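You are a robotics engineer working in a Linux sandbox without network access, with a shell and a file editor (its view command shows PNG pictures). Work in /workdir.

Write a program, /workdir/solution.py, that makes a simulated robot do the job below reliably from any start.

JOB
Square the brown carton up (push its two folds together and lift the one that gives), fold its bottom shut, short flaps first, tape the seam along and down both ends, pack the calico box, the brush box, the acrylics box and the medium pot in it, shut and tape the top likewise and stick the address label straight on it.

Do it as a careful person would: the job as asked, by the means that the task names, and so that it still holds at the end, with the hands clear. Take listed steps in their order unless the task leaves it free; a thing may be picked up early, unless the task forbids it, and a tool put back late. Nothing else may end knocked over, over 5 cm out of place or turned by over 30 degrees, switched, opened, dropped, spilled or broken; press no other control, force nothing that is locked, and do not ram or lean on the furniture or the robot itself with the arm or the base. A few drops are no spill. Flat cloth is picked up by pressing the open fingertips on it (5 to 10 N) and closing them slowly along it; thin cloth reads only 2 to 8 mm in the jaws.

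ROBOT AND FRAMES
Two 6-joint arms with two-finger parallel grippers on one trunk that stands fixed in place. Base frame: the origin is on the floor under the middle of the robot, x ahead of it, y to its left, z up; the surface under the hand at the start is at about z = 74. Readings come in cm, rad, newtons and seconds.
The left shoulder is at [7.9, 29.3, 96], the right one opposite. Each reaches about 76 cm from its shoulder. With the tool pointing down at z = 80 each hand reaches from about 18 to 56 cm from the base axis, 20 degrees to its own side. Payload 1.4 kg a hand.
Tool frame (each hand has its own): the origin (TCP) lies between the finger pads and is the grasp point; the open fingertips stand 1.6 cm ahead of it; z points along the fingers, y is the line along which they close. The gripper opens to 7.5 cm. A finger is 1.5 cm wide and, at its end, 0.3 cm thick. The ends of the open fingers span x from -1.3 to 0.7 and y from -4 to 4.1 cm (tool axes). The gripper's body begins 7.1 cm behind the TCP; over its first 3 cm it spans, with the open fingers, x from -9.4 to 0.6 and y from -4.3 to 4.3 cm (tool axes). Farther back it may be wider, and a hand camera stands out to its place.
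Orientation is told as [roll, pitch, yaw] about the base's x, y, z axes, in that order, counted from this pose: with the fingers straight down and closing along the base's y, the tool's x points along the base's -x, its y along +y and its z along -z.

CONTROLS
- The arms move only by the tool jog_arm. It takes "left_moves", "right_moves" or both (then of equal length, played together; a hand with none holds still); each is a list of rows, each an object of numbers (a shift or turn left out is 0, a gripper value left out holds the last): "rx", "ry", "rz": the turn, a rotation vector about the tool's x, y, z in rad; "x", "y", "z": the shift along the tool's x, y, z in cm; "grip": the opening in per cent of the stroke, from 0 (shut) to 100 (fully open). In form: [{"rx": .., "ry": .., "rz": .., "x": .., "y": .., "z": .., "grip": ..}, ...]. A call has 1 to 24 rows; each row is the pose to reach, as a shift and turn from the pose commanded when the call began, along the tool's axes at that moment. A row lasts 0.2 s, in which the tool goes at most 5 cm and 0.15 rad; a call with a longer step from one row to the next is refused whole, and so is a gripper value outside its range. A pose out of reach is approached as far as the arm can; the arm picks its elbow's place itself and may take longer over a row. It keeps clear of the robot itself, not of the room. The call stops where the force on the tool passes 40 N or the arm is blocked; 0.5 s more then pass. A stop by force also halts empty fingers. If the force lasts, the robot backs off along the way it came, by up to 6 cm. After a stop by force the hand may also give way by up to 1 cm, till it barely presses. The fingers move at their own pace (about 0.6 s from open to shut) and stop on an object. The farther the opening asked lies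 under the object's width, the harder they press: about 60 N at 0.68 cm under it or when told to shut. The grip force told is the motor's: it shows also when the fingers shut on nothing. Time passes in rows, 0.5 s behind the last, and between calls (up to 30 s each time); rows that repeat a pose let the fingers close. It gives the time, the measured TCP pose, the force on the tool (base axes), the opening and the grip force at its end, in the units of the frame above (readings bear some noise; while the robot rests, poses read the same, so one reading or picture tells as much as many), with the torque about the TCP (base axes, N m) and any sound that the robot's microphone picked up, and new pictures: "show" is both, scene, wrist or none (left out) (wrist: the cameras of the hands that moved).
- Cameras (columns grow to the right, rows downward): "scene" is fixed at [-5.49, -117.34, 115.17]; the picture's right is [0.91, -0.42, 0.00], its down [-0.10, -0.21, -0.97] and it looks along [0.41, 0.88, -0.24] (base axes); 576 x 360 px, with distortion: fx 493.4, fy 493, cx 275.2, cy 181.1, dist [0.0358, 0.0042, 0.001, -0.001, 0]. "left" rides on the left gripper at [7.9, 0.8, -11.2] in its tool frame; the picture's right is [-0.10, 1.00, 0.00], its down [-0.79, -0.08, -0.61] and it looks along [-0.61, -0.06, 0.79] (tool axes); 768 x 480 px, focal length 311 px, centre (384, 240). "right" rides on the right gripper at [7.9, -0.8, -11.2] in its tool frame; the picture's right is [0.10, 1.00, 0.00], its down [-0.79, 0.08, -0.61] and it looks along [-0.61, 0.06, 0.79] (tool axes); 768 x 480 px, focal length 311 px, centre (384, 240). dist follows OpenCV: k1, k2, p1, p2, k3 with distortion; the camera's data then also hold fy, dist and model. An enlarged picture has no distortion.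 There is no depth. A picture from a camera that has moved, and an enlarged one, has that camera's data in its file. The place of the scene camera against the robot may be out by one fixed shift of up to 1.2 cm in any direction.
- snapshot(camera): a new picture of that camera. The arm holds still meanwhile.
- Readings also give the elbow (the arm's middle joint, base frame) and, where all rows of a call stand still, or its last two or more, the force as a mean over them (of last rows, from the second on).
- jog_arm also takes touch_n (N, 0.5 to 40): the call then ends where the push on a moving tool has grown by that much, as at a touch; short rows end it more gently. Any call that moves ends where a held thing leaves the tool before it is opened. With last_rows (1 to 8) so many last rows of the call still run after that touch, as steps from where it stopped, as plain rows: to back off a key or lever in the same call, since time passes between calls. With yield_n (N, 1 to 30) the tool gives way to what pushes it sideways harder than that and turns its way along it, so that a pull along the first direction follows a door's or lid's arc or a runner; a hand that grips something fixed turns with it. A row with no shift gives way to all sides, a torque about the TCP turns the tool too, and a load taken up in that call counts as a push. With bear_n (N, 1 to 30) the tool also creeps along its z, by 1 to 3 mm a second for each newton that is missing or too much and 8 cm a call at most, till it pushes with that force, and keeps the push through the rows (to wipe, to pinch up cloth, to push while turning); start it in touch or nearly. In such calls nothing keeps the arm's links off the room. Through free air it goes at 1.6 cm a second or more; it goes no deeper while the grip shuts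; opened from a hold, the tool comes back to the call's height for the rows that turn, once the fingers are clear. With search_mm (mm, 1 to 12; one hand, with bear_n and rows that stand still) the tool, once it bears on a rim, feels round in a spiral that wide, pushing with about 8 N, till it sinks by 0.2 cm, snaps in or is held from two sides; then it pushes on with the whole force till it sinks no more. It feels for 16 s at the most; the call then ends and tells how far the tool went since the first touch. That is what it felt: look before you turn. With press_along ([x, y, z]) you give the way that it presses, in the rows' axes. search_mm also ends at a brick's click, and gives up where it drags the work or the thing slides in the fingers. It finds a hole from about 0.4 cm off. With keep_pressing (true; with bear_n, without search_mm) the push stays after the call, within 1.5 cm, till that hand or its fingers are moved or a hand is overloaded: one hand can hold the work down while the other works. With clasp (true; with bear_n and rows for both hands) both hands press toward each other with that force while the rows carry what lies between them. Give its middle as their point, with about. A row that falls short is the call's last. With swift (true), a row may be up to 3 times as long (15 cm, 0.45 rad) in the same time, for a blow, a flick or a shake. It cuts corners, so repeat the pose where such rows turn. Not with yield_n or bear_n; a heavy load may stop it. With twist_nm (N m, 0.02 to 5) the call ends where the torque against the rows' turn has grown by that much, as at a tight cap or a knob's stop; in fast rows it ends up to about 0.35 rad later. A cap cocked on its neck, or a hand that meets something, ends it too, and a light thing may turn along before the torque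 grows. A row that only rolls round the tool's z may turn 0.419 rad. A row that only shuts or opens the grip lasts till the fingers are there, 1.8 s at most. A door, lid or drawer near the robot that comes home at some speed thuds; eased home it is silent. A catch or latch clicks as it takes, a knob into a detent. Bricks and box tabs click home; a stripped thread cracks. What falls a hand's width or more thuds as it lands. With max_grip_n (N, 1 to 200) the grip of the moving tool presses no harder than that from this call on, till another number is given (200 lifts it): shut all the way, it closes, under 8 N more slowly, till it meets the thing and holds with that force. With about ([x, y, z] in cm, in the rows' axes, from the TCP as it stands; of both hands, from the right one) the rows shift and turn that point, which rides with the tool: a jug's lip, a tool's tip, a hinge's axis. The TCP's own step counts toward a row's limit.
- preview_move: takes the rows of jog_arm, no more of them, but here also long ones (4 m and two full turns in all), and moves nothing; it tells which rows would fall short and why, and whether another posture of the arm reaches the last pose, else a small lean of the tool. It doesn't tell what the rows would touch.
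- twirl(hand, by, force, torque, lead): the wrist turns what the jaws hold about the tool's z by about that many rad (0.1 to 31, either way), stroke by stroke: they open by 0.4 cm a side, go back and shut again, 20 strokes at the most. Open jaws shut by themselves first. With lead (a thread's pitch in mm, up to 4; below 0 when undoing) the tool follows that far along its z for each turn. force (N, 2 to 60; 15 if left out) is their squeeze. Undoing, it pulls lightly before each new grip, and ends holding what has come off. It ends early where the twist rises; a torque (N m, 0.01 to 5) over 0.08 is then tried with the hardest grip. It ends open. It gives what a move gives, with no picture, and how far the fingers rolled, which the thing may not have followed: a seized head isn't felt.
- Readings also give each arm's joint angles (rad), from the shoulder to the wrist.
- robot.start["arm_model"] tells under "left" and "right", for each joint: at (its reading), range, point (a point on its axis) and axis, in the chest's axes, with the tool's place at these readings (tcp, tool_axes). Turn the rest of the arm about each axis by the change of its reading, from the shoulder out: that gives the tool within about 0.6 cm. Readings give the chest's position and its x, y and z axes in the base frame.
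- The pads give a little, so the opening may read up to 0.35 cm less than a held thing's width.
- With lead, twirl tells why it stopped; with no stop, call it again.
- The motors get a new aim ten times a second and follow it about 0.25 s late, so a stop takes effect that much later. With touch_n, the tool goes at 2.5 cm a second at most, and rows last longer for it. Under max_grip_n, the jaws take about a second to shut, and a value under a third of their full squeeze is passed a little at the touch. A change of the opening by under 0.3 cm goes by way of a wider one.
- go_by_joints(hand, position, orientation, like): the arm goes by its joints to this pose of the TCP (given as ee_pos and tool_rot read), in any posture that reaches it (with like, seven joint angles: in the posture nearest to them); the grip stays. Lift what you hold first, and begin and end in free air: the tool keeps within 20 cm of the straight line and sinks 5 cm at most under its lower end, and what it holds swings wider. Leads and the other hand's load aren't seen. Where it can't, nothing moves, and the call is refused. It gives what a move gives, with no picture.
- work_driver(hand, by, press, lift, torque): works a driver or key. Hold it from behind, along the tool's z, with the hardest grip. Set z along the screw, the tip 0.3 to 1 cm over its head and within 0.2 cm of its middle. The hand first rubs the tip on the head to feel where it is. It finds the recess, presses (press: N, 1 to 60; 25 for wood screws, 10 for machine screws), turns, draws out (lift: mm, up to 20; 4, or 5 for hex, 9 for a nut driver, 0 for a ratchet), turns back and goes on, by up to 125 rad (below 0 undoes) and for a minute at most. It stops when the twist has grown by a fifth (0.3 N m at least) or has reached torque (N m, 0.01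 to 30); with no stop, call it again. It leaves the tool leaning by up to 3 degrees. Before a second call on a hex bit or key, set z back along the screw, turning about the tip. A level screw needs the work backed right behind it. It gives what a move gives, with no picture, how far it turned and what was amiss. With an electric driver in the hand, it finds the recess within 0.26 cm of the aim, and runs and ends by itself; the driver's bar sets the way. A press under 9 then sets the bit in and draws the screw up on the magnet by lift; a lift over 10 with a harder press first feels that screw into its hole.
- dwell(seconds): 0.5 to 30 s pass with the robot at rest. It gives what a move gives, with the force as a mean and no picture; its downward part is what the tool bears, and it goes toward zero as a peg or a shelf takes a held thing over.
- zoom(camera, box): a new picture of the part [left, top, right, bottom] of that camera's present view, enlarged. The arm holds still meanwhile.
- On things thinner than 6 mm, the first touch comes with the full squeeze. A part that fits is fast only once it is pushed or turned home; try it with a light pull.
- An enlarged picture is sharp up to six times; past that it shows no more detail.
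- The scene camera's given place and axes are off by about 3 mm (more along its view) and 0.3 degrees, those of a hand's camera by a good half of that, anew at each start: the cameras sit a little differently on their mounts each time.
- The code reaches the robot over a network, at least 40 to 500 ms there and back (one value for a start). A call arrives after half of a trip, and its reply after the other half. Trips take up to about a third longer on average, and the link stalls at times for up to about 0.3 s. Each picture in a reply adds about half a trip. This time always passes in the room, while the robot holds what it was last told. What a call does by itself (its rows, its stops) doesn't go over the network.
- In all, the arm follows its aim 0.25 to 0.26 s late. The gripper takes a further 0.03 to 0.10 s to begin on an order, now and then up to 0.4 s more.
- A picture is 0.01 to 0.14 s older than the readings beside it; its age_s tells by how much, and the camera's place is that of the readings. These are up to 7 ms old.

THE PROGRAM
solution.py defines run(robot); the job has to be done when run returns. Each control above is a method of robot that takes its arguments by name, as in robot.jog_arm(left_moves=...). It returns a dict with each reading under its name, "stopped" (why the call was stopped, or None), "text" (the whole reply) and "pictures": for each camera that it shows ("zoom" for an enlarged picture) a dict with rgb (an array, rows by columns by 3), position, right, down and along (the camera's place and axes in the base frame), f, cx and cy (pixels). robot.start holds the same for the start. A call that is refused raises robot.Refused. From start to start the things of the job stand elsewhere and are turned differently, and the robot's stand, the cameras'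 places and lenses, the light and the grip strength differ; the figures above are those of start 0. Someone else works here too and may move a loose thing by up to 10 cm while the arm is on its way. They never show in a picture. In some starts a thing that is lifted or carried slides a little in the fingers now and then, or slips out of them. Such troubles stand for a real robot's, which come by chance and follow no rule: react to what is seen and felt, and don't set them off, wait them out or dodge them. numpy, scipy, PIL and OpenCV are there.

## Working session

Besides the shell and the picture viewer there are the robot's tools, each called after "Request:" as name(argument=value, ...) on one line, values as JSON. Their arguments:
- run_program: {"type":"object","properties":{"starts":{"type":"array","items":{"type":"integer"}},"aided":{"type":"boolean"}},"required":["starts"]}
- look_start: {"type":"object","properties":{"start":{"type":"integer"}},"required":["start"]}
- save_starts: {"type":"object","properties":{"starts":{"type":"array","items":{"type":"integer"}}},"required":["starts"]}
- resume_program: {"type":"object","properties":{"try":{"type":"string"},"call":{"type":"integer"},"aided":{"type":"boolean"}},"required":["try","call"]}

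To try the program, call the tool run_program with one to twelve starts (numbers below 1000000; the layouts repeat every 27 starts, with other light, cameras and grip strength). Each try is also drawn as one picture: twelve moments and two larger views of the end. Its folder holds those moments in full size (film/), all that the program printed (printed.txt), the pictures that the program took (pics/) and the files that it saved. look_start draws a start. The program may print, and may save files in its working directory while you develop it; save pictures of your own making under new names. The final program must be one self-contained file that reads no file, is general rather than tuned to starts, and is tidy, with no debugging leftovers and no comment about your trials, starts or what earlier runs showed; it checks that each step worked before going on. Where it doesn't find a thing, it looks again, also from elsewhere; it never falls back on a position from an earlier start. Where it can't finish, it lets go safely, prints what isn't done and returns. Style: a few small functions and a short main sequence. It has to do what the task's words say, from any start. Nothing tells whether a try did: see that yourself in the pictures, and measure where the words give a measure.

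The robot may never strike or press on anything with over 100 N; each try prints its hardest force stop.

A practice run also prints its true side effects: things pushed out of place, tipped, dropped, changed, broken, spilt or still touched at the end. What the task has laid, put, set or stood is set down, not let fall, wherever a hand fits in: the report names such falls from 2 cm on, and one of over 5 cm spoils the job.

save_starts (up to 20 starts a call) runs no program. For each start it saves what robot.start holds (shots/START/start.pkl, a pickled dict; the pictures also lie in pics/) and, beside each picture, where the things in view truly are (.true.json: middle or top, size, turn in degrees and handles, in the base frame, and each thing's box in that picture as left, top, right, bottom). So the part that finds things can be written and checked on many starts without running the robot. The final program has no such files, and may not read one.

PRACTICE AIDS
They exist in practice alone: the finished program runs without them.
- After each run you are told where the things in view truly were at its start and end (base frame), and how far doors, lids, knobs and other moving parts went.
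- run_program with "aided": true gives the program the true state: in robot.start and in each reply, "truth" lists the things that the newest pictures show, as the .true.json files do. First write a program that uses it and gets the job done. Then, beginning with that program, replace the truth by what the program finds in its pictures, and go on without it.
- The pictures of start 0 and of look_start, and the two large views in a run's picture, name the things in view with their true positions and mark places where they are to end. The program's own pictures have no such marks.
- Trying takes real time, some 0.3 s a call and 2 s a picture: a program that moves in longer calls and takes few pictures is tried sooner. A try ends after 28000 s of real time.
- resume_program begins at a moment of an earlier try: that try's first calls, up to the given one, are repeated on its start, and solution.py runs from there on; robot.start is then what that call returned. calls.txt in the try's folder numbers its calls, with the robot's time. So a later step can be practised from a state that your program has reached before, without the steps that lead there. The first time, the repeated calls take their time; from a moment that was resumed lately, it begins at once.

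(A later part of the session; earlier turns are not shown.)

```bash
cd /workdir && ls && wc -l src/*.py && cat go mk show && cat src/a_core.py
```

```text
__pycache__
exp
go
mk
pics
runs
shots
show
solution.py
src
start0
tmp
tools
  366 src/a_core.py
  159 src/b_calib.py
   20 src/c_survey.py
  135 src/d_see.py
  151 src/e_things.py
  128 src/f_bench.py
  153 src/g_square.py
  151 src/h_close.py
   96 src/i_pack.py
  119 src/z_dev.py
 1478 total
#!/bin/bash
# usage: ./go upto [checkpoint [nodry]]
cd /workdir; echo "def experiment(rig,S): steps(rig,S,'$1')" > exp/go.py; shift; ./mk exp/go.py "$@"
#!/bin/bash
# usage: ./mk exp/file.py [checkpoint.pkl]
cd /workdir
{ echo "import os; os.environ['OPENBLAS_NUM_THREADS']='1'"; cat $(ls src/[a-y]_*.py) src/z_dev.py exp/common.py $1; if [ -n "$2" ]; then echo "RESUME='/workdir/$2'"; else echo "RESUME=None"; fi; } > solution.py
python3 -m py_compile solution.py; date +%T
[ -n "$2" ] && [ -z "$3" ] && python3 tools/dry.py
true
#!/bin/bash
# usage: ./show [cols] [width] [glob]  : montage of the last run's views + its log
cd /workdir; n=$(ls -d runs/* | tail -1 | cut -d_ -f1); date +%T
for d in ${n}_*; do echo "## $d"; cat $d/out.txt; done
python3 -c "import cv2,numpy;cv2.imwrite('tmp/a.png',numpy.zeros((20,20),'uint8'))"; f=$(ls ${n}_*/v/${3:-*}.jpg 2>/dev/null); [ -n "$f" ] && python3 tools/mont.py tmp/a.png ${1:-3} ${2:-512} $f
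import itertools
import re

import cv2
import numpy as np
from scipy import sparse
from scipy.optimize import least_squares
from scipy.sparse.csgraph import connected_components
from scipy.spatial.transform import Rotation

HANDS = ('left', 'right')
TABLE = 74.0

# ---------------------------------------------------------------- geometry


def turn(axis, degrees):
    """The pose that turns about x, y or z."""
    i, j = {'x': (1, 2), 'y': (2, 0), 'z': (0, 1)}[axis]
    c, s = np.cos(np.radians(degrees)), np.sin(np.radians(degrees))
    T = np.eye(4)
    T[i, i], T[i, j], T[j, i], T[j, j] = c, -s, s, c
    return T


def shift(x=0.0, y=0.0, z=0.0):
    T = np.eye(4)
    T[:3, 3] = x, y, z
    return T


def pose(position, R):
    T = shift(*position)
    T[:3, :3] = R
    return T


def inv(T):
    return pose(-T[:3, :3].T @ T[:3, 3], T[:3, :3].T)


def apply(T, points):
    return np.asarray(points, float) @ T[:3, :3].T + T[:3, 3]


def unit(v):
    return np.asarray(v, float) / np.linalg.norm(v, axis=-1, keepdims=True)


def rotvec(R):
    return Rotation.from_matrix(R[:3, :3]).as_rotvec()


def matrix(vector):
    return cv2.Rodrigues(np.asarray(vector, float))[0]


def blend(A, B, s):
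    return pose(A[:3, 3] * (1 - s) + B[:3, 3] * s, matrix(s * rotvec(B @ inv(A))) @ A[:3, :3])


def gap(A, B):
    """Distance (cm) and angle (degrees) between two poses."""
    cosine = (np.trace(A[:3, :3].T @ B[:3, :3]) - 1) / 2
    return np.linalg.norm(A[:3, 3] - B[:3, 3]), np.degrees(np.arccos(np.clip(cosine, -1, 1)))


def wrap(degrees, period=360.0):
    return (degrees + period / 2) % period - period / 2


def heading(v):
    return np.degrees(np.arctan2(v[1], v[0]))


def toward(bearing, dip):
    return (turn('z', bearing) @ turn('y', dip))[:3, 0]


def on_table(x, y, bearing):
    return shift(x, y, TABLE) @ turn('z', bearing)


def lattice(*axes):
    return np.stack(np.meshgrid(*axes, indexing='ij'), -1).reshape(-1, len(axes)).astype(float)


# ---------------------------------------------------------------- the arms

LIMITS = np.array([[-2.583, 3.019], [-1.536, 2.059], [0.30, 3.054],
                   [-1.536, 1.536], [0.035, 3.107], [-2.059, 2.059]])
FRICTION = np.radians([0.4, 1.25, 1.15, 1.05, 0.9, 0.75])   # how far each joint trails its aim
PLAY = np.radians([0.36, 0.1, 0.06, 0.38, 0.36, 0.87])      # how far each link trails its motor
STIFFNESS = np.array([8000, 8000, 8000, 1000, 1000, 1000])  # N cm per rad
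TIP = np.array([-0.3, 0.0, 1.6])
DOWN = turn('y', 180)
FREE = np.zeros(3)
UP = np.array([0.0, 0.0, 1.0])
PARK = {'left': [0.1, -0.35, 1.85, 1.2, 1.57, 0], 'right': [-0.45, -0.35, 1.85, 1.2, 1.57, 0]}


def hull(width):
    """Points on the outside of a hand with its jaws so far open."""
    finger = [[x, width / 2 + y, z] for back, y, z in ((-1, 0.3, 1.6), (-2.9, 0.8, -2), (-6, 1.4, -4.5), (-9.4, 2.1, -7))
              for x in (back, 0.6)]
    return np.r_[finger, np.multiply(finger, [1, -1, 1]), lattice((-9.4, -4.4, 0.6), (-4.4, 0, 4.4), (-7.1, -10)),
                 lattice((5, 9.6), (-1.9, 1.9), (-10.4, -12.9))]


class Unfinished(Exception):
    """A step of the job could not be done."""


class Arm:
    """One arm's kinematics and what is known of its state."""

    def __init__(self, hand, start):
        self.hand, self.side = hand, 1 if hand == 'right' else -1
        self.base = np.array([6.0, -30.0 * self.side, 96.0])
        self.offset, self.drift, self.tip = np.zeros(6), np.zeros(3), TIP
        self.weight, self.weight_at = 0.0, TIP
        self.read(start)
        self.sent = self.motors
        self.relax()
        view = start['pictures'][hand]
        axes = Rotation.from_matrix(np.array([view['right'], view['down'], view['along']]).T)
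        self.camera = inv(self.fk(self.motors)) @ pose(view['position'], axes.as_matrix())
        self.grey = np.median(view['rgb'][380:450, 250:500], axis=(0, 1))   # the gripper's own colour

    def read(self, reply):
        self.motors = np.delete(reply[self.hand + '_joint angles'], 2)
        self.width = reply[self.hand + '_gripper_width']
        self.force = np.array(reply[self.hand + '_wrist_force'])

    def relax(self):
        """Aim at where the arm is."""
        self.aim, self.goal = self.motors, self.joints
        self.lead, self.bias, self.give = np.zeros((3, 6))
        self.push = np.zeros(3)

    def row(self, aim, width):
        step = inv(self.fk(self.sent)) @ self.fk(aim)
        row = dict(zip(('x', 'y', 'z', 'rx', 'ry', 'rz'), map(float, np.r_[step[:3, 3], rotvec(step)])))
        return row if width is None else dict(row, grip=float(np.clip(width / 0.075, 0, 100)))

    @property
    def joints(self):
        """The true joint angles: the motors', their zero errors and the gears' play."""
        return self.motors + self.offset + PLAY * np.tanh((self.motors - self.sent) / 0.01)

    @property
    def pose(self):
        return self.fk(self.joints)

    def chain(self, q):
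        """The tool's pose, and a point on and the direction of each joint's axis."""
        d, s = np.degrees(q), self.side
        links = [shift(*self.base + self.drift) @ turn('z', s * d[0]), shift(2) @ turn('y', d[1]),
                 shift(z=26.4) @ turn('y', d[2]), shift(-6, 0, 24.5) @ turn('y', d[3]),
                 shift(z=7.4) @ turn('x', s * (d[4] - 90)), turn('z', s * d[5])]
        frames = np.array(list(itertools.accumulate(links, np.matmul)))
        axes = frames[range(6), :3, [2, 1, 1, 1, 0, 2]] * np.array([s, 1, 1, 1, s, s])[:, None]
        return frames[5] @ shift(4.4, 0, 16.63), frames[:, :3, 3], axes

    def fk(self, q):
        return self.chain(q)[0]

    def ik(self, T):
        """Joint angles for a pose, and the room (rad) left to the nearest limit."""
        wrist = apply(T, [-4.4, 0, -16.63]) - self.base - self.drift
        yaw = np.arctan2(wrist[1], wrist[0])
        R = (turn('z', -np.degrees(yaw)) @ T)[:3, :3]
        pitch = np.arctan2(R[0, 2], R[2, 2]) % (2 * np.pi)
        bend = -np.arcsin(np.clip(R[1, 2], -1, 1))
        roll = np.arctan2(R[1, 0], R[1, 1])
        r = np.hypot(*wrist[:2]) - 2 - 7.4 * np.sin(pitch)
        z = wrist[2] - 7.4 * np.cos(pitch)
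        upper, fore, crook = 26.4, np.hypot(24.5, 6), np.arctan2(6, 24.5)
        cosine = (r * r + z * z - upper ** 2 - fore ** 2) / (2 * upper * fore)
        elbow = np.arccos(np.clip(cosine, -1, 1))
        lift = np.arctan2(r, z) - np.arctan2(fore * np.sin(elbow), upper + fore * np.cos(elbow))
        q = np.array([self.side * yaw, lift, elbow + crook, pitch - lift - elbow - crook,
                      np.pi / 2 + self.side * bend, self.side * roll])
        motors = q - self.offset
        room = min(np.min(motors - LIMITS[:, 0]), np.min(LIMITS[:, 1] - motors))
        return q, room - 3 * max(cosine - 1, 0)

    def vantage(self, target, distance, slope=85):
        """The posture in which the camera sees a point from a distance, as near to that slope as it can."""
        facing = shift(*target) @ turn('z', heading(target - self.base))
        sight = self.camera @ turn('x', 15) @ turn('z', -90) @ shift(z=distance)
        options = [(*self.ik(facing @ turn('y', 90 + dip) @ turn('z', roll) @ inv(sight)), abs(dip - slope))
                   for dip in range(20, 95, 5) for roll in (0, 45, -45, 90, -90)]
        return max(options, key=lambda option: 300 * min(option[1], 0.08) - option[2])[0]

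    def within_reach(self, T):
        """A pose, leaned outward about the fingertips as far as the reach demands."""
        tip = apply(T, TIP)
        outward = shift(*tip) @ turn('z', heading(tip - self.base))
        options = [outward @ turn('y', -lean) @ inv(outward) @ T for lean in range(0, 50, 3)]
        return max(options, key=lambda option: min(self.ik(option)[1], 0.15))

    def posture(self, end):
        """The joint angles nearest to a pose, or to other joint angles, within the limits."""
        return np.clip(self.ik(end)[0] if np.ndim(end) == 2 else end, *LIMITS.T + self.offset)

    def route(self, end, over):
        """Postures that take the hand up to a height over the table, across and down to an end."""
        def raised(q, share=1.0):
            rise = TABLE + over - apply(self.fk(q), hull(self.width))[:, 2].min()
            return self.posture(shift(z=share * rise) @ self.fk(q)) if share * rise > 0 else q
        end, shares = self.posture(end), (0, 0.2, 0.4, 0.7)
        return np.array([raised(self.goal, s) for s in shares] + [raised(q) for q in np.linspace(self.goal, end, 7)]
                        + [raised(end, s) for s in shares[::-1]])

    def stages(self, way):
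        """The (pose, push) pairs of a way, from the present goal on."""
        stages = [(self.fk(self.goal), self.push)]
        for stage in way if isinstance(way, list) else [way]:
            T, push = stage if isinstance(stage, tuple) else (stage, stages[-1][1])
            stages.append((T, np.array(push, float)))
        return stages

    def aim_for(self, q, push):
        """The motors' aim that takes the joints on to q against their friction."""
        self.push = push
        most, give = FRICTION + PLAY, self.strain(q)
        self.lead = np.clip(self.lead + 4 * (q - self.goal) + give - self.give, -most, most)
        self.goal, self.give = q, give
        aim = q - self.offset + self.lead + self.bias + give
        return np.clip(aim, LIMITS[:, 0] + 0.01, LIMITS[:, 1] - 0.01)

    def strain(self, q):
        """How far the soft joints give under the load and under the push that the tip is to exert."""
        T, points, axes = self.chain(q)
        return (np.cross(axes, apply(T, self.tip) - points) @ self.push
                + np.cross(axes, apply(T, self.weight_at) - points)[:, 2] * self.weight) / STIFFNESS

    def felt(self):
        """The push that the tip exerts, told by how far the joints are off their aims."""
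        T, points, axes = self.chain(self.joints)
        give = np.cross(axes, apply(T, self.tip) - points) / STIFFNESS[:, None]
        extra = self.sent - self.motors - self.strain(self.joints) - self.lead * FRICTION / (FRICTION + PLAY)
        return self.push + np.linalg.lstsq(give / FRICTION[:, None], extra / FRICTION, rcond=None)[0]


class Rig:
    """Moves the hands along paths of true poses and takes pictures."""

    def __init__(self, robot):
        self.robot = robot
        self.arms = {hand: Arm(hand, robot.start) for hand in HANDS}
        self.left, self.right = self.arms['left'], self.arms['right']
        self.reply = robot.start

    def free_arms(self):
        return [arm for arm in self.arms.values() if not (arm.weight or arm.push.any())]

    def play(self, aims, grips=None, **options):
        """Run rows of motor aims, with jaw widths spread over them; tells what blocked the robot, or None."""
        count = max(map(len, aims.values()))
        rows = [{hand: [aims[hand][i] if hand in aims else arm.aim, None] for hand, arm in self.arms.items()}
                for i in range(count)]
        for hand, widths in (grips or {}).items():
            widths = np.atleast_1d(widths)
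            for row, s in zip(rows, np.linspace(0, 1, count)):
                row[hand][1] = np.interp(s, np.linspace(0, 1, len(widths)), widths)
        for hand, arm in self.arms.items():
            arm.aim = rows[-1][hand][0]
        while rows:
            rows = self.subdivide(rows)
            hands = [hand for hand, arm in self.arms.items() if hand in aims or np.any(arm.sent != arm.aim)]
            stopped = self.send(rows[:24], hands, **options)
            if not stopped:
                rows = rows[24:]
            elif 'left the tool' in stopped:
                done = re.search(r'row (\d+)', stopped)
                rows = rows[min(int(done[1]) if done else 24, len(rows)) - 1:]
            else:
                for hand in aims:
                    self.arms[hand].relax()
                return stopped
        return None

    def send(self, rows, hands, **options):
        moves = {hand + '_moves': [self.arms[hand].row(*row[hand]) for row in rows] for hand in hands}
        self.reply = self.robot.jog_arm(**moves, **options)
        for hand, arm in self.arms.items():
            arm.read(self.reply)
            arm.sent = arm.motors if self.reply['stopped'] else rows[-1][hand][0]
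        return self.reply['stopped']

    def subdivide(self, rows):
        """Split rows that are longer than the controller allows."""
        short, last = [], {hand: arm.sent for hand, arm in self.arms.items()}
        for row in rows:
            gaps = [gap(arm.fk(last[hand]), arm.fk(row[hand][0])) for hand, arm in self.arms.items()]
            n = int(np.max(np.array(gaps) / [4.6, 7.9])) + 1
            short += [{hand: [q + (last[hand] - q) * i / n, width] for hand, (q, width) in row.items()}
                      for i in reversed(range(n))]
            last = {hand: row[hand][0] for hand in row}
        return short

    def run_joints(self, paths, grips=None, hold=1, **options):
        aims = {hand: [self.arms[hand].aim_for(*step) for step in path] for hand, path in paths.items()}
        return self.play({hand: a + a[-1:] * hold for hand, a in aims.items()}, grips, **options)

    def move(self, left=None, right=None, speed=15.0, **options):
        """Straight moves through a stage or a list of stages; two lists run in step.

        A stage is a pose, or a pose and the push that the tip is to exert there."""
        ways = {hand: self.arms[hand].stages(way) for hand, way in zip(HANDS, (left, right)) if way is not None}
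        paths = {hand: [] for hand in ways}
        for k in range(1, max(map(len, ways.values()))):
            legs = {hand: way[k - 1] + way[k] for hand, way in ways.items()}
            sizes = np.array([(*gap(A, B), np.linalg.norm(b - a)) for A, a, B, b in legs.values()])
            n = int(np.max(sizes / [0.2 * speed, min(7.0, 0.8 * speed), 2.1])) + 1
            for hand, (A, a, B, b) in legs.items():
                for s in np.arange(1, n + 1) / n:
                    q, room = self.arms[hand].ik(blend(A, B, s))
                    if room < -0.12:
                        raise Unfinished(f'the {hand} hand cannot reach {B[:3, 3].round()}')
                    paths[hand].append((q, a + s * (b - a)))
        return self.run_joints(paths, **options)

    def swing(self, left=None, right=None, over=0.0, **options):
        """Moves by the joints to poses or joint angles, keeping so high over the table on the way."""
        routes = {hand: self.arms[hand].route(end, over) for hand, end in zip(HANDS, (left, right)) if end is not None}
        gone = {hand: np.r_[0, np.abs(np.diff(route, axis=0)).max(1).cumsum()] for hand, route in routes.items()}
        shares = np.sin(np.linspace(0, np.pi / 2, int(max(g[-1] for g in gone.values()) / 0.2) + 3)[1:]) ** 2
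        paths = {hand: np.transpose([np.interp(shares * gone[hand][-1], gone[hand], joint) for joint in route.T])
                 for hand, route in routes.items()}
        for hand in paths:
            self.arms[hand].bias = np.zeros(6)
        return self.run_joints({hand: [(q, FREE) for q in path] for hand, path in paths.items()}, **options)

    def settle(self, *hands, within=0.2, tries=3):
        """Correct what friction and load leave between the hands and their goals."""
        for _ in range(tries):
            aims = {}
            for hand in hands:
                arm = self.arms[hand]
                distance, angle = gap(arm.pose, arm.fk(arm.goal))
                if distance > within or angle > 6 * within:
                    miss = arm.goal - arm.joints
                    miss[(np.abs(miss) < 0.002) | (np.abs(arm.aim[:, None] - LIMITS).min(1) < 0.011)] = 0
                    arm.lead = np.where(miss == 0, arm.lead, np.sign(miss) * (FRICTION + PLAY))
                    arm.bias = arm.bias + 0.8 * miss
                    aims[hand] = [arm.aim_for(arm.goal, arm.push)] * 2
            if not aims:
                return
            self.play(aims)

    def grip(self, force=200, **widths):
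        return self.play({hand: [self.arms[hand].aim] * 2 for hand in widths}, widths, max_grip_n=force)

    def look(self, camera):
        picture = self.robot.snapshot(camera=camera)['pictures'][camera]
        return View(picture, self.arms.get(camera))


def hand_at(point, along, camera_side, own=TIP):
    """The tool pose with its own point at a point, the fingers along one way and the camera on another side."""
    z = unit(along)
    y = unit(np.cross(z, camera_side))
    return pose(point, np.c_[np.cross(y, z), y, z]) @ shift(*-np.asarray(own))
```

```bash
cd /workdir && cat src/g_square.py
```

```text
# ---------------------------------------------------------------- squaring the carton up

def space(xs, ys, values=(0, 0, 0)):
    return Thing('space', [], [block(xs, ys, (0, 9))], values=values)


def make_room(bench):
    """Choose where the carton is to be squared and where it is to stand, and move the goods out of the way."""
    fixtures = [bench.label, bench.gun]
    flat = next(bench.places(space((-25, 19), (-7, 14)), (47.5, -23.5, -78), range(-48, 1, 6), fixtures), None)
    stand = next(bench.places(space((-9, 16), (-8, 12)), (45, -17, -43), [0], [bench.label]), None)
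    if flat is None or stand is None:
        raise Unfinished('there is no room to work')
    kept = [space((-22.5, 19), (-12.3, 12.3), values) for values in (flat, bench.carton.values[:3])]
    kept.append(space((-13, 17), (-12.3, 12.3), stand))
    for thing in bench.goods:
        if min(room.distance(apply(thing.pose, thing.foot())) for room in kept) < 0.3:
            wish = np.r_[thing.values[:2] + 8 * unit(bench.rig.left.base[:2] - thing.values[:2]), thing.values[2]]
            carry(bench, thing, lambda: bench.places(thing, wish, range(-90, 91, 15), kept + bench.others(thing)))
    return flat, stand


def at_fold(arm, C, point, squeeze=0.0, lift=0.0, tilt=0.0):
    """Shut fingertips beside a point of the lying carton, and their push."""
    along = [tilt + 0.18 - 0.1 * arm.side, 0.25, -1]
    T = C @ shift(0.3 * arm.side) @ hand_at(point, along, [0, -1, 0])
    return arm.within_reach(T), C[:3, :3] @ [-arm.side * squeeze, 0, lift]


def at_folds(rig, *stages):
    """Both hands' ways through stages of (carton's pose, distance from its fold, height, squeeze, lift)."""
    return [[at_fold(arm, C, [arm.side * (18.5 + off), -1, z], *push) for C, off, z, *push in stages]
            for arm in rig.arms.values()]


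def span(rig):
    return np.linalg.norm(apply(rig.left.pose, TIP) - apply(rig.right.pose, TIP))


def touch_folds(bench):
    """Take the flat carton between the fingertips; tells whether it is between them."""
    rig, C = bench.rig, bench.carton.pose
    bench.travel(*(way[0][0] for way in at_folds(rig, (C, 1.8, 2.5))), grips=dict(left=0, right=0))
    rig.move(*at_folds(rig, (C, 1.8, 0.3), (C, 1.6, 0.3, 0, -4), (C, 0, 0.3, 3, -4), (C, 0, 0.3, 9, -4)), speed=7)
    return span(rig) > 36.3


def slide_flat(bench, place):
    """Slide the flat carton between the fingertips to a place."""
    rig, C, goal = bench.rig, bench.carton.pose, on_table(*place)
    if touch_folds(bench):
        rig.move(*at_folds(rig, *((blend(C, goal, s), 0, 0.5, 8) for s in np.linspace(0, 1, 5))), speed=8)
        bench.carton.values[:3], C = place, goal
    rig.move(*at_folds(rig, (C, 0, 0.5), (C, 1, 1), (C, 1.5, 3)))


def right_fold(angle, y):
    """Where the right fold is, from the middle of the lower wall, when the walls stand at an angle."""
    return np.array([11, y, 0.3]) + 15 * toward(0, -angle)


def push_folds(bench, peak):
    """Push the two folds together, and lift the right one as it gives."""
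    rig, B = bench.rig, bench.carton.pose @ shift(-7.5)

    def follow(*steps):
        stop, push = [], []
        for angle, force in steps:
            fold = right_fold(angle, -1)
            stop.append(at_fold(rig.left, B, [-11, -1, 0.3], 0.6 * force, -12, max(angle - 45, 0) / 120))
            squeeze, _, down = force * unit(fold - [-11, -1, 0.3])
            push.append(at_fold(rig.right, B, fold - 0.55 * UP, squeeze, -down))
        return rig.move(stop, push, speed=8)
    if touch_folds(bench):
        follow((2, 9), (2, 18))
        follow((6, peak), (20, peak - 5), (30, 16), (45, 11)); say('45','l','r')
        if span(rig) < 36.3:
            follow((60, 8), (75, 6), (90, 5), (75, 4), (60, 3), (40, 0))
        else:
            follow((20, 8), (2, 6), (2, 0))
    rig.move([at_fold(rig.left, B, [-11 - z / 2, -1, 0.3 + z]) for z in (0, 4)],
             [at_fold(rig.right, B, [x, -1, 9]) for x in (25, 27)])
    bench.carton.values[:4] = *apply(B, [5.8, 0, 0])[:2], heading(B[:3, 0]), 40


def set_walls(bench, seconds):
    """Pin the carton down by a flap and hold its walls far past square, so that they spring back to square."""
    rig, carton = bench.rig, bench.carton
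    angle = carton.values[3]
    B = carton.pose @ shift(-7.5 * np.cos(np.radians(angle)))

    def pin(y, z, press=0):
        return B @ hand_at([-1.5, y, z], [0.55, 0.7, -0.8], [-1, 0, 0]), -press * UP

    def wall(a, off=0.5):
        return at_fold(rig.right, B, right_fold(a, -3) - 2.5 * toward(0, -max(a, 90)) + [off, 0, 0], tilt=-a / 300)
    bench.travel(pin(-14.5, 2)[0], wall(angle, 2.5)[0], grips=dict(left=0, right=0))
    rig.move([pin(-10, 1.8), pin(-10, 0.8), pin(-10, 0.8, 12)], speed=8)
    rig.move(right=[wall(a) for a in np.linspace(angle, 139, 11)], speed=10); say('over','l','r')
    rig.robot.dwell(seconds=seconds)
    rig.move(right=[wall(a) for a in np.linspace(130, 80, 5)] + [wall(80, 2)], speed=12)
    rig.move([pin(-10, 0.8), pin(-10.5, 2.5), pin(-14.5, 3)], speed=8)
    carton.values[:4] = *B[:2, 3], carton.values[2], 90


def square_up(bench, place):
    carton = bench.carton
    for attempt in range(9):
        C, angle = bench.locate(carton, walls=45 * (carton.values[3] > 12) + 1), carton.values[3]
        if angle > 86:
            return
        if angle > 20:
            set_walls(bench, 6)
        elif np.any(np.greater(gap(C, on_table(*place)), (3, 8))):
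            slide_flat(bench, place)
        else:
            push_folds(bench, min(26 + attempt, 32))
    raise Unfinished('the carton did not come square')


def clasp(axis, roll, off=0.0, force=0.0):
    """Both hands' stages for holding the carton by its ends: two left fingers turn it on one right finger."""
    left = axis @ shift(-11.35 - off) @ turn('x', roll) @ turn('y', 132) @ shift(*-TIP)
    right = axis @ hand_at([11.35 + off, 0, 0], [-0.42, 0.7, -0.68], [0, -0.5, -0.75], TIP + [0, 4.05, 0])
    return (left, force * axis[:3, 0]), (right, -force * axis[:3, 0])


def quarter_turn(bench, place, stance):
    """Lift the carton, turn its upper side away from the robot and set it down at a place."""
    rig, carton = bench.rig, bench.carton
    pivot = 1.5 * UP * (stance == 'upright')
    start = pose(apply(carton.body(carton.values), pivot), carton.pose[:3, :3])
    bench.travel(*(T for T, _ in clasp(start, 45, 3)), grips=dict(left=5.5, right=7.5))
    rig.settle(*HANDS, tries=1)
    rig.move(*in_step(clasp(start, 45), clasp(start, 45, 0, 6)), speed=4); say('clasp','l','r')
    carton.turn_to(stance, place)
    end = pose(apply(carton.body(carton.values), pivot), carton.pose[:3, :3])
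    high = [shift(z=TABLE + 16.5 - axis[2, 3]) @ axis for axis in (start, end)]
    rig.move(*in_step(*(clasp(blend(*high, s), 45 - 90 * s, 0, 6) for s in np.linspace(0, 1, 10)),
                      clasp(end, -45, 0, 6)), speed=8); say('down','l','r')
    rig.move(*in_step(clasp(end, -45), clasp(end, -45, 3)), speed=6)


def in_step(*pairs):
    return map(list, zip(*pairs))


def turn_carton(bench, place, *stances):
    for stance in stances:
        quarter_turn(bench, place, stance)
        bench.locate(bench.carton, walls=3, flaps=4)
```

```bash
cd /workdir && cat src/h_close.py src/i_pack.py
```

```text
# ---------------------------------------------------------------- folding and taping

def on_flap(side, angle, up, along=0.0, out=0.35):
    """A point by a flap, from the middle of the carton's mouth."""
    hinge = shift(7.5) if side % 2 else shift(11, 0, -0.4)
    return apply(turn('z', 90 * side) @ hinge @ turn('y', -angle), [out, along, up])


def edge_at(point, bearing, dip, back=0.0):
    """The fingers' straight edge on a point, so far back from their tips."""
    return hand_at(point, toward(bearing, dip), -UP, [0.55, 0, 1.6 - back])


def astride(side, angle, x, up, bearing, dip, out=0.17):
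    """The jaws on both faces of a long flap."""
    sign = 2 - side
    return shift(y=7.5 * sign) @ turn('x', sign * angle) @ edge_at([x, sign * out, up], bearing, dip)


def fold_short_flaps(bench):
    """Fold both short flaps, and roll the right long flap over them while they are held."""
    rig, K = bench.rig, bench.carton.mouth

    def ends(angle, press=0):
        near = edge_at(on_flap(NEAR, min(angle, 95), 4.5, 7, 0.6), 5, 30)
        far = hand_at(on_flap(FAR, angle, 5.5, np.clip(angle / 30 - 1.5, -1.5, 1.5), 0.7),
                      toward(90, 40 + 0.3 * max(angle, 0)), -UP)
        return (K @ near, -press * UP), (K @ far, -press * UP)

    def roll(angle, press=0):
        up, out = np.interp(angle, [30, 70, 90], [-0.2, 1.2, 2]), np.interp(angle, [60, 90], [-0.43, 0.17])
        return K @ astride(RIGHT, angle, -6.5, up, 22, 30, out), -press * UP
    bench.travel(*(T for T, _ in ends(-30)), grips=dict(left=7.5, right=0))
    rig.settle(*HANDS, tries=1)
    rig.move(*in_step(*(ends(a, 5 * (a > 60)) for a in range(-10, 101, 10))), speed=6); say('short','l','r')
    rig.move([K @ astride(RIGHT, 0, -6.5, -0.2, bearing, 30, -0.43) for bearing in np.linspace(8, 22, 5)],
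             grips=dict(left=[7.5, 1.7]), hold=0)
    rig.move([roll(a, 5) for a in range(5, 91, 5)], speed=7, hold=14); say('roll','l','r'); shot('roll',K[:3,3])
    rig.move([roll(a) for a in range(80, 39, -10)], grips=dict(left=[1.7, 2.5]))
    rig.move([K @ astride(RIGHT, 38, -7.5, 2.5, 15, 30), K @ astride(RIGHT, 38, -14, 5, 10, 30)],
             grips=dict(left=4), speed=8)
    rig.move(right=(ends(100)[1][0] @ shift(z=-9), FREE)); say('off')
    bench.carton.values[4:8] = 80, 0, 80, 30


def crease_right_flap(bench):
    """Press the right long flap down once with the side of the fingers, so that it stays half shut."""
    rig, K = bench.rig, bench.carton.mouth

    def bar(angle, press=0, above=0):
        return K @ edge_at(on_flap(RIGHT, angle, 7.5, 3) + above * UP, 90, 14, 3.2), -press * UP
    bench.travel(right=bar(38, 0, 2.5)[0], grips=dict(right=0))
    rig.move(right=[bar(45)] + [bar(a, 8) for a in (50, 60, 75, 90)], speed=6, hold=12); say('bar','r')
    rig.move(right=[bar(65), bar(45, 0, 1.5)])
    bench.carton.values[4 + RIGHT] = 45


def fold_long_flaps(bench):
    """Hold the right long flap shut, fold the left one, and lay the left fingers across both."""
    rig, K = bench.rig, bench.carton.mouth

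    def tips(angle, press=0, out=0.45):
        return K @ edge_at(on_flap(RIGHT, angle, 5.5, 7, out), 90, 40), -press * UP

    def pinch(angle, x=-7.5):
        return K @ astride(LEFT, angle, x, 4.5, 0, 20)

    def bar(angle, press=0, above=0):
        return K @ edge_at(on_flap(LEFT, angle, 7.5, -1) + above * UP, -72, 8, 2.4), -press * UP
    bench.travel(pinch(0, -14.5), tips(45, 0, 3)[0], grips=dict(left=6, right=0))
    rig.move(right=[tips(48, 0, 1), tips(55)] + [tips(a, 10) for a in (60, 70, 80, 90)], speed=6); say('first','r')
    rig.move(pinch(0), speed=10)
    rig.grip(25, left=0); say(f'pinch {rig.left.width}','l')
    rig.move([pinch(a) for a in range(5, 76, 5)], speed=8, hold=9); say('75','l','r'); shot('75',K[:3,3])
    rig.move([pinch(a) for a in range(70, 34, -5)], speed=8, grips=dict(left=[0.8, 1.5, 4]))
    rig.move([pinch(35, -14), shift(z=6) @ K @ astride(LEFT, 10, -14, 5, -20, 15), bar(33, 0, 3), bar(33, 0, 1)],
             grips=dict(left=[4, 4, 1])); say('pre')
    rig.move([bar(45)] + [bar(a, 5 + 3 * (a > 70)) for a in range(50, 91, 10)], speed=6); say('90','l','r')
    rig.move(right=[tips(90), tips(90, 0, 4)]); say('held','l')
    bench.carton.values[4:8] = 90


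def fold_shut(bench):
    for step in (fold_short_flaps, crease_right_flap, fold_long_flaps):
        step(bench)
        bench.locate(bench.carton, walls=2, flaps=8)


def ready_gun(bench):
    """Lay the tape gun so that the right hand can take it the way that it tapes; gives that grasp."""
    gun, arm = bench.gun, bench.rig.right
    grasp, kept = gun.grasp(180, 0, 20), [space((-12, 21), (-20, 8), bench.carton.values[:3])] + bench.others(gun)
    if arm.ik(gun.pose @ grasp)[1] < -0.03:
        carry(bench, gun, lambda: (place for place in bench.places(gun, (58, -50, 48), range(-12, 25, 6), kept)
                                   if reaches(arm, on_table(*place) @ grasp)))
    return grasp


def take_gun(bench):
    """Take the tape gun for taping; gives the hand's pose on it."""
    for _ in range(4):
        grasp = ready_gun(bench)
        if take(bench, bench.gun, bench.rig.right, grasp):
            bench.gun.find([bench.rig.look('right')], 2)
            return inv(bench.gun.pose) @ bench.rig.right.pose
        let_go(bench.rig, bench.rig.right, 7.5)
        bench.locate(bench.gun)
    raise Unfinished('the tape gun could not be taken')


def run_tape(bench, grasp):
    """Roll the tape up the far end, along the seam and down the near end, and cut it there."""
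    rig, K = bench.rig, bench.carton.mouth @ shift(z=0.35)
    arm, hold = rig.right, rig.left.fk(rig.left.goal)
    arm.tip, aside = apply(inv(grasp), Gun.ROLLER), shift(*6.3 * K[:3, 1]) @ hold; G['held']=inv(grasp)

    def roller(x, z, tilt, push_x=0.0, push_z=0.0):
        T = K @ shift(x, 0, z) @ turn('x', 90) @ turn('z', tilt - 90) @ shift(*-Gun.ROLLER) @ grasp
        return T, K[:3, :3] @ [push_x, 0, push_z]

    def roll(*steps, speed=3, **options):
        rig.move(right=[roller(*step) for step in steps], speed=speed, **options); say(f'{steps[-1]}','r')
        return apply(arm.pose, arm.tip)[2]
    rig.move(right=shift(z=6) @ arm.fk(arm.goal), speed=10)
    rig.swing(right=roller(24, 0, 10)[0], over=14)
    roll((17, -5, 10), (14.5, -5, 10), speed=10)
    rig.settle('right')
    roll((12.6, -5, 5), (12.6, -5, 5, -5), (12.6, -0.8, 5, -5))
    roll((12.3, 0.3, 8, -3), (11.8, 1, 10, -2.5, -2), (11, 1.5, 12, -2.5, -3), (10, 1.2, 15, -2, -5),
         (8.5, 1.2, 15, -2, -7), speed=2); shot('corner',K[:3,3],18)
    rig.move([(hold, FREE), shift(z=1) @ hold, shift(z=1) @ aside, aside, (aside, -8 * UP)], speed=8); say('aside','l')
    top = roll((6, 1.2, 18, -0.5, -7), (-8, 1.2, 42, -0.5, -7), speed=5)
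    for x in np.arange(-10, -15, -0.7):
        if roll((round(float(x),1), 1.2, 47, -0.5, -6), hold=0) < top - 0.7:
            break
    roll((-12.6, -1, 50), (-12.6, -1, 50, 6), (-12.6, -5, 50, 6)); shot('down',K[:3,3],18)
    roll((-12.6, -5, 50, 2), (-13, -5, 30, 2), (-15, -5, 30), speed=4)
    rig.move([(aside, FREE), shift(z=5) @ aside], [roller(-16, -3, 30), roller(-16, 6, 30)], speed=10)
    rig.swing(PARK['left'], over=K[2, 3] - TABLE + 2)
    roll((20, 6, 20), speed=18)


def tape_seam(bench):
    rig, gun, grasp = bench.rig, bench.gun, take_gun(bench)
    run_tape(bench, grasp)
    rig.swing(right=shift(z=2) @ gun.pose @ grasp, over=14)
    rig.move(right=gun.pose @ grasp, speed=4); say('laid','r')
    let_go(rig, rig.right, 5); G['held']=None
    bench.locate(bench.carton, walls=2, flaps=4)


# ---------------------------------------------------------------- packing and labelling

def packing_grasp(bench, thing, T):
    """The upright grasp with which the right hand can take a thing at a pose, or None."""
    return next((grasp for cost, _, grasp in bench.holds(thing, T, [bench.rig.right], True) if cost < 1.2), None)


def lower_in(bench, thing, y, z):
    """Set the held thing down in the carton, so far from its middle and so high; tells whether it lies there."""
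    rig, carton, arm = bench.rig, bench.carton, bench.rig.right

    def inside(y, z):
        return carton.pose @ shift(0, y, z) @ thing.grasp(side=2.6 * y)
    rig.swing(PARK['left'], inside(0, 19.5), over=20, hold=3)
    carton.find([rig.look('right')], 10, walls=1, flaps=4); print('inhand',thing.name[:3],inhand(thing))
    if not has(arm, thing):
        return False
    rig.move(right=[inside(0, 18), inside(0, 7.5), inside(y, 7), inside(y, z - 0.2)], speed=9); say('in','r')
    if not has(arm, thing) or arm.pose[2, 3] > inside(y, carton.rim - thing.size[2] - 0.5)[2, 3]:
        return False
    let_go(rig, arm, thing.size[1] + 1)
    rig.move(right=[inside(y, z + thing.size[2]), inside(0, 9), inside(0, 18)])
    return True


def pack(bench, thing, y, z):
    """Put a thing in the carton with the right hand, after bringing it within that hand's reach."""
    relay = np.r_[apply(bench.carton.pose, [-22, 3, 0])[:2], 20]
    for _ in range(6):
        grasp = packing_grasp(bench, thing, thing.pose)
        if grasp is None:
            carry(bench, thing, lambda: (
                place for place in bench.places(thing, relay, range(-180, 180, 20), bench.others(thing))
                if packing_grasp(bench, thing, shift(0.7, 0.7) @ on_table(*place)) is not None))
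        elif take(bench, thing, bench.rig.right, grasp) and lower_in(bench, thing, y, z):
            return bench.things.remove(thing)
        else:
            let_go(bench.rig, bench.rig.right, thing.size[1] + 1)
            bench.locate(thing)
    raise Unfinished(f'the {thing.name} could not be packed')


def pack_goods(bench):
    calico, brush, acrylics, pot = bench.goods
    for lower, upper, y in ((calico, brush, -3.7), (acrylics, pot, 3.2)):
        pack(bench, lower, y, 0.75)
        pack(bench, upper, y, 0.75 + lower.size[2])


def label_grasp(bench):
    """The hand's pose on the label's free end, as straight and as level as reach and room allow."""
    B = bench.label.pose @ shift(-3.1, 0, 7.45)
    for dip, bearing in sorted(lattice(range(15, 36, 4), range(-60, 1, 10)), key=lambda way: way[0] - way[1] / 2):
        grasp = hand_at(FREE, toward(bearing, dip), toward(bearing + 90, 0))
        path = [B @ shift(*step) @ grasp for step in (-5 * toward(bearing, 0), FREE, (-8, 0, 1))]
        if all(bench.rig.left.ik(T)[1] > 0.02 and bench.clearance(apply(T, hull(3)), bench.label) > 1.2 for T in path):
            return grasp, bearing
    raise Unfinished('the label is out of reach')


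def peel_label(bench):
    """Pinch the label's free end and draw it off its feeder; gives the hand's pose on it."""
    rig = bench.rig
    B = bench.locate(bench.label) @ shift(-3.1, 0, 7.45)
    grasp, bearing = label_grasp(bench)
    bench.visit(rig.left, B @ shift(*-5 * toward(bearing, 0)) @ grasp, 3)
    rig.settle('left')
    rig.move(B @ grasp, speed=4, hold=2)
    rig.grip(10, left=0); say(f'pinch {bearing}','l'); shot('pinch',cams='l')
    rig.move([B @ shift(x, 0, z) @ grasp for x, z in ((-3, 0.3), (-8, 1), (-9, 8))], speed=4); shot('peeled',cams='l')
    return grasp


def stick_label(bench):
    """Lay the label on the left long flap, far end first, and dab it down."""
    rig, grasp = bench.rig, peel_label(bench)
    K = bench.carton.mouth @ shift(0, 4.3, 0.35)

    def held(x, z):
        return K @ shift(x, 0, z) @ turn('y', 18) @ grasp

    def dab(x, z, press=0):
        return K @ hand_at([x, 0, z], toward(120, 50), -UP), -press * UP
    rig.swing(held(-0.8, 5.5), dab(8, 4)[0], over=K[2, 3] - TABLE + 8, grips=dict(right=0))
    rig.settle(*HANDS)
    rig.move([held(-1, 4.5), held(-1.9, 3), held(-2.3, 2), held(-2.4, 1)], speed=3); shot('low',K[:3,3],14)
    rig.move(right=[dab(3, 2), dab(3, 0.3), dab(3, 0.3, 6)], speed=6)
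    rig.move(held(-2.4, 1.6), grips=dict(left=1.6), hold=2)
    rig.move([held(-2.4, 1.6) @ shift(z=-back) for back in (2.5, 7)], speed=4)
    for x in (0, -3, 3):
        rig.move(right=[(rig.right.fk(rig.right.goal), FREE), shift(z=1.5) @ rig.right.fk(rig.right.goal),
                        dab(x, 1.8), dab(x, 0.3), dab(x, 0.3, 7)], speed=8, hold=2)
    rig.move(right=[dab(3, 0.3), dab(3, 4)])
    bench.locate(bench.carton)
```

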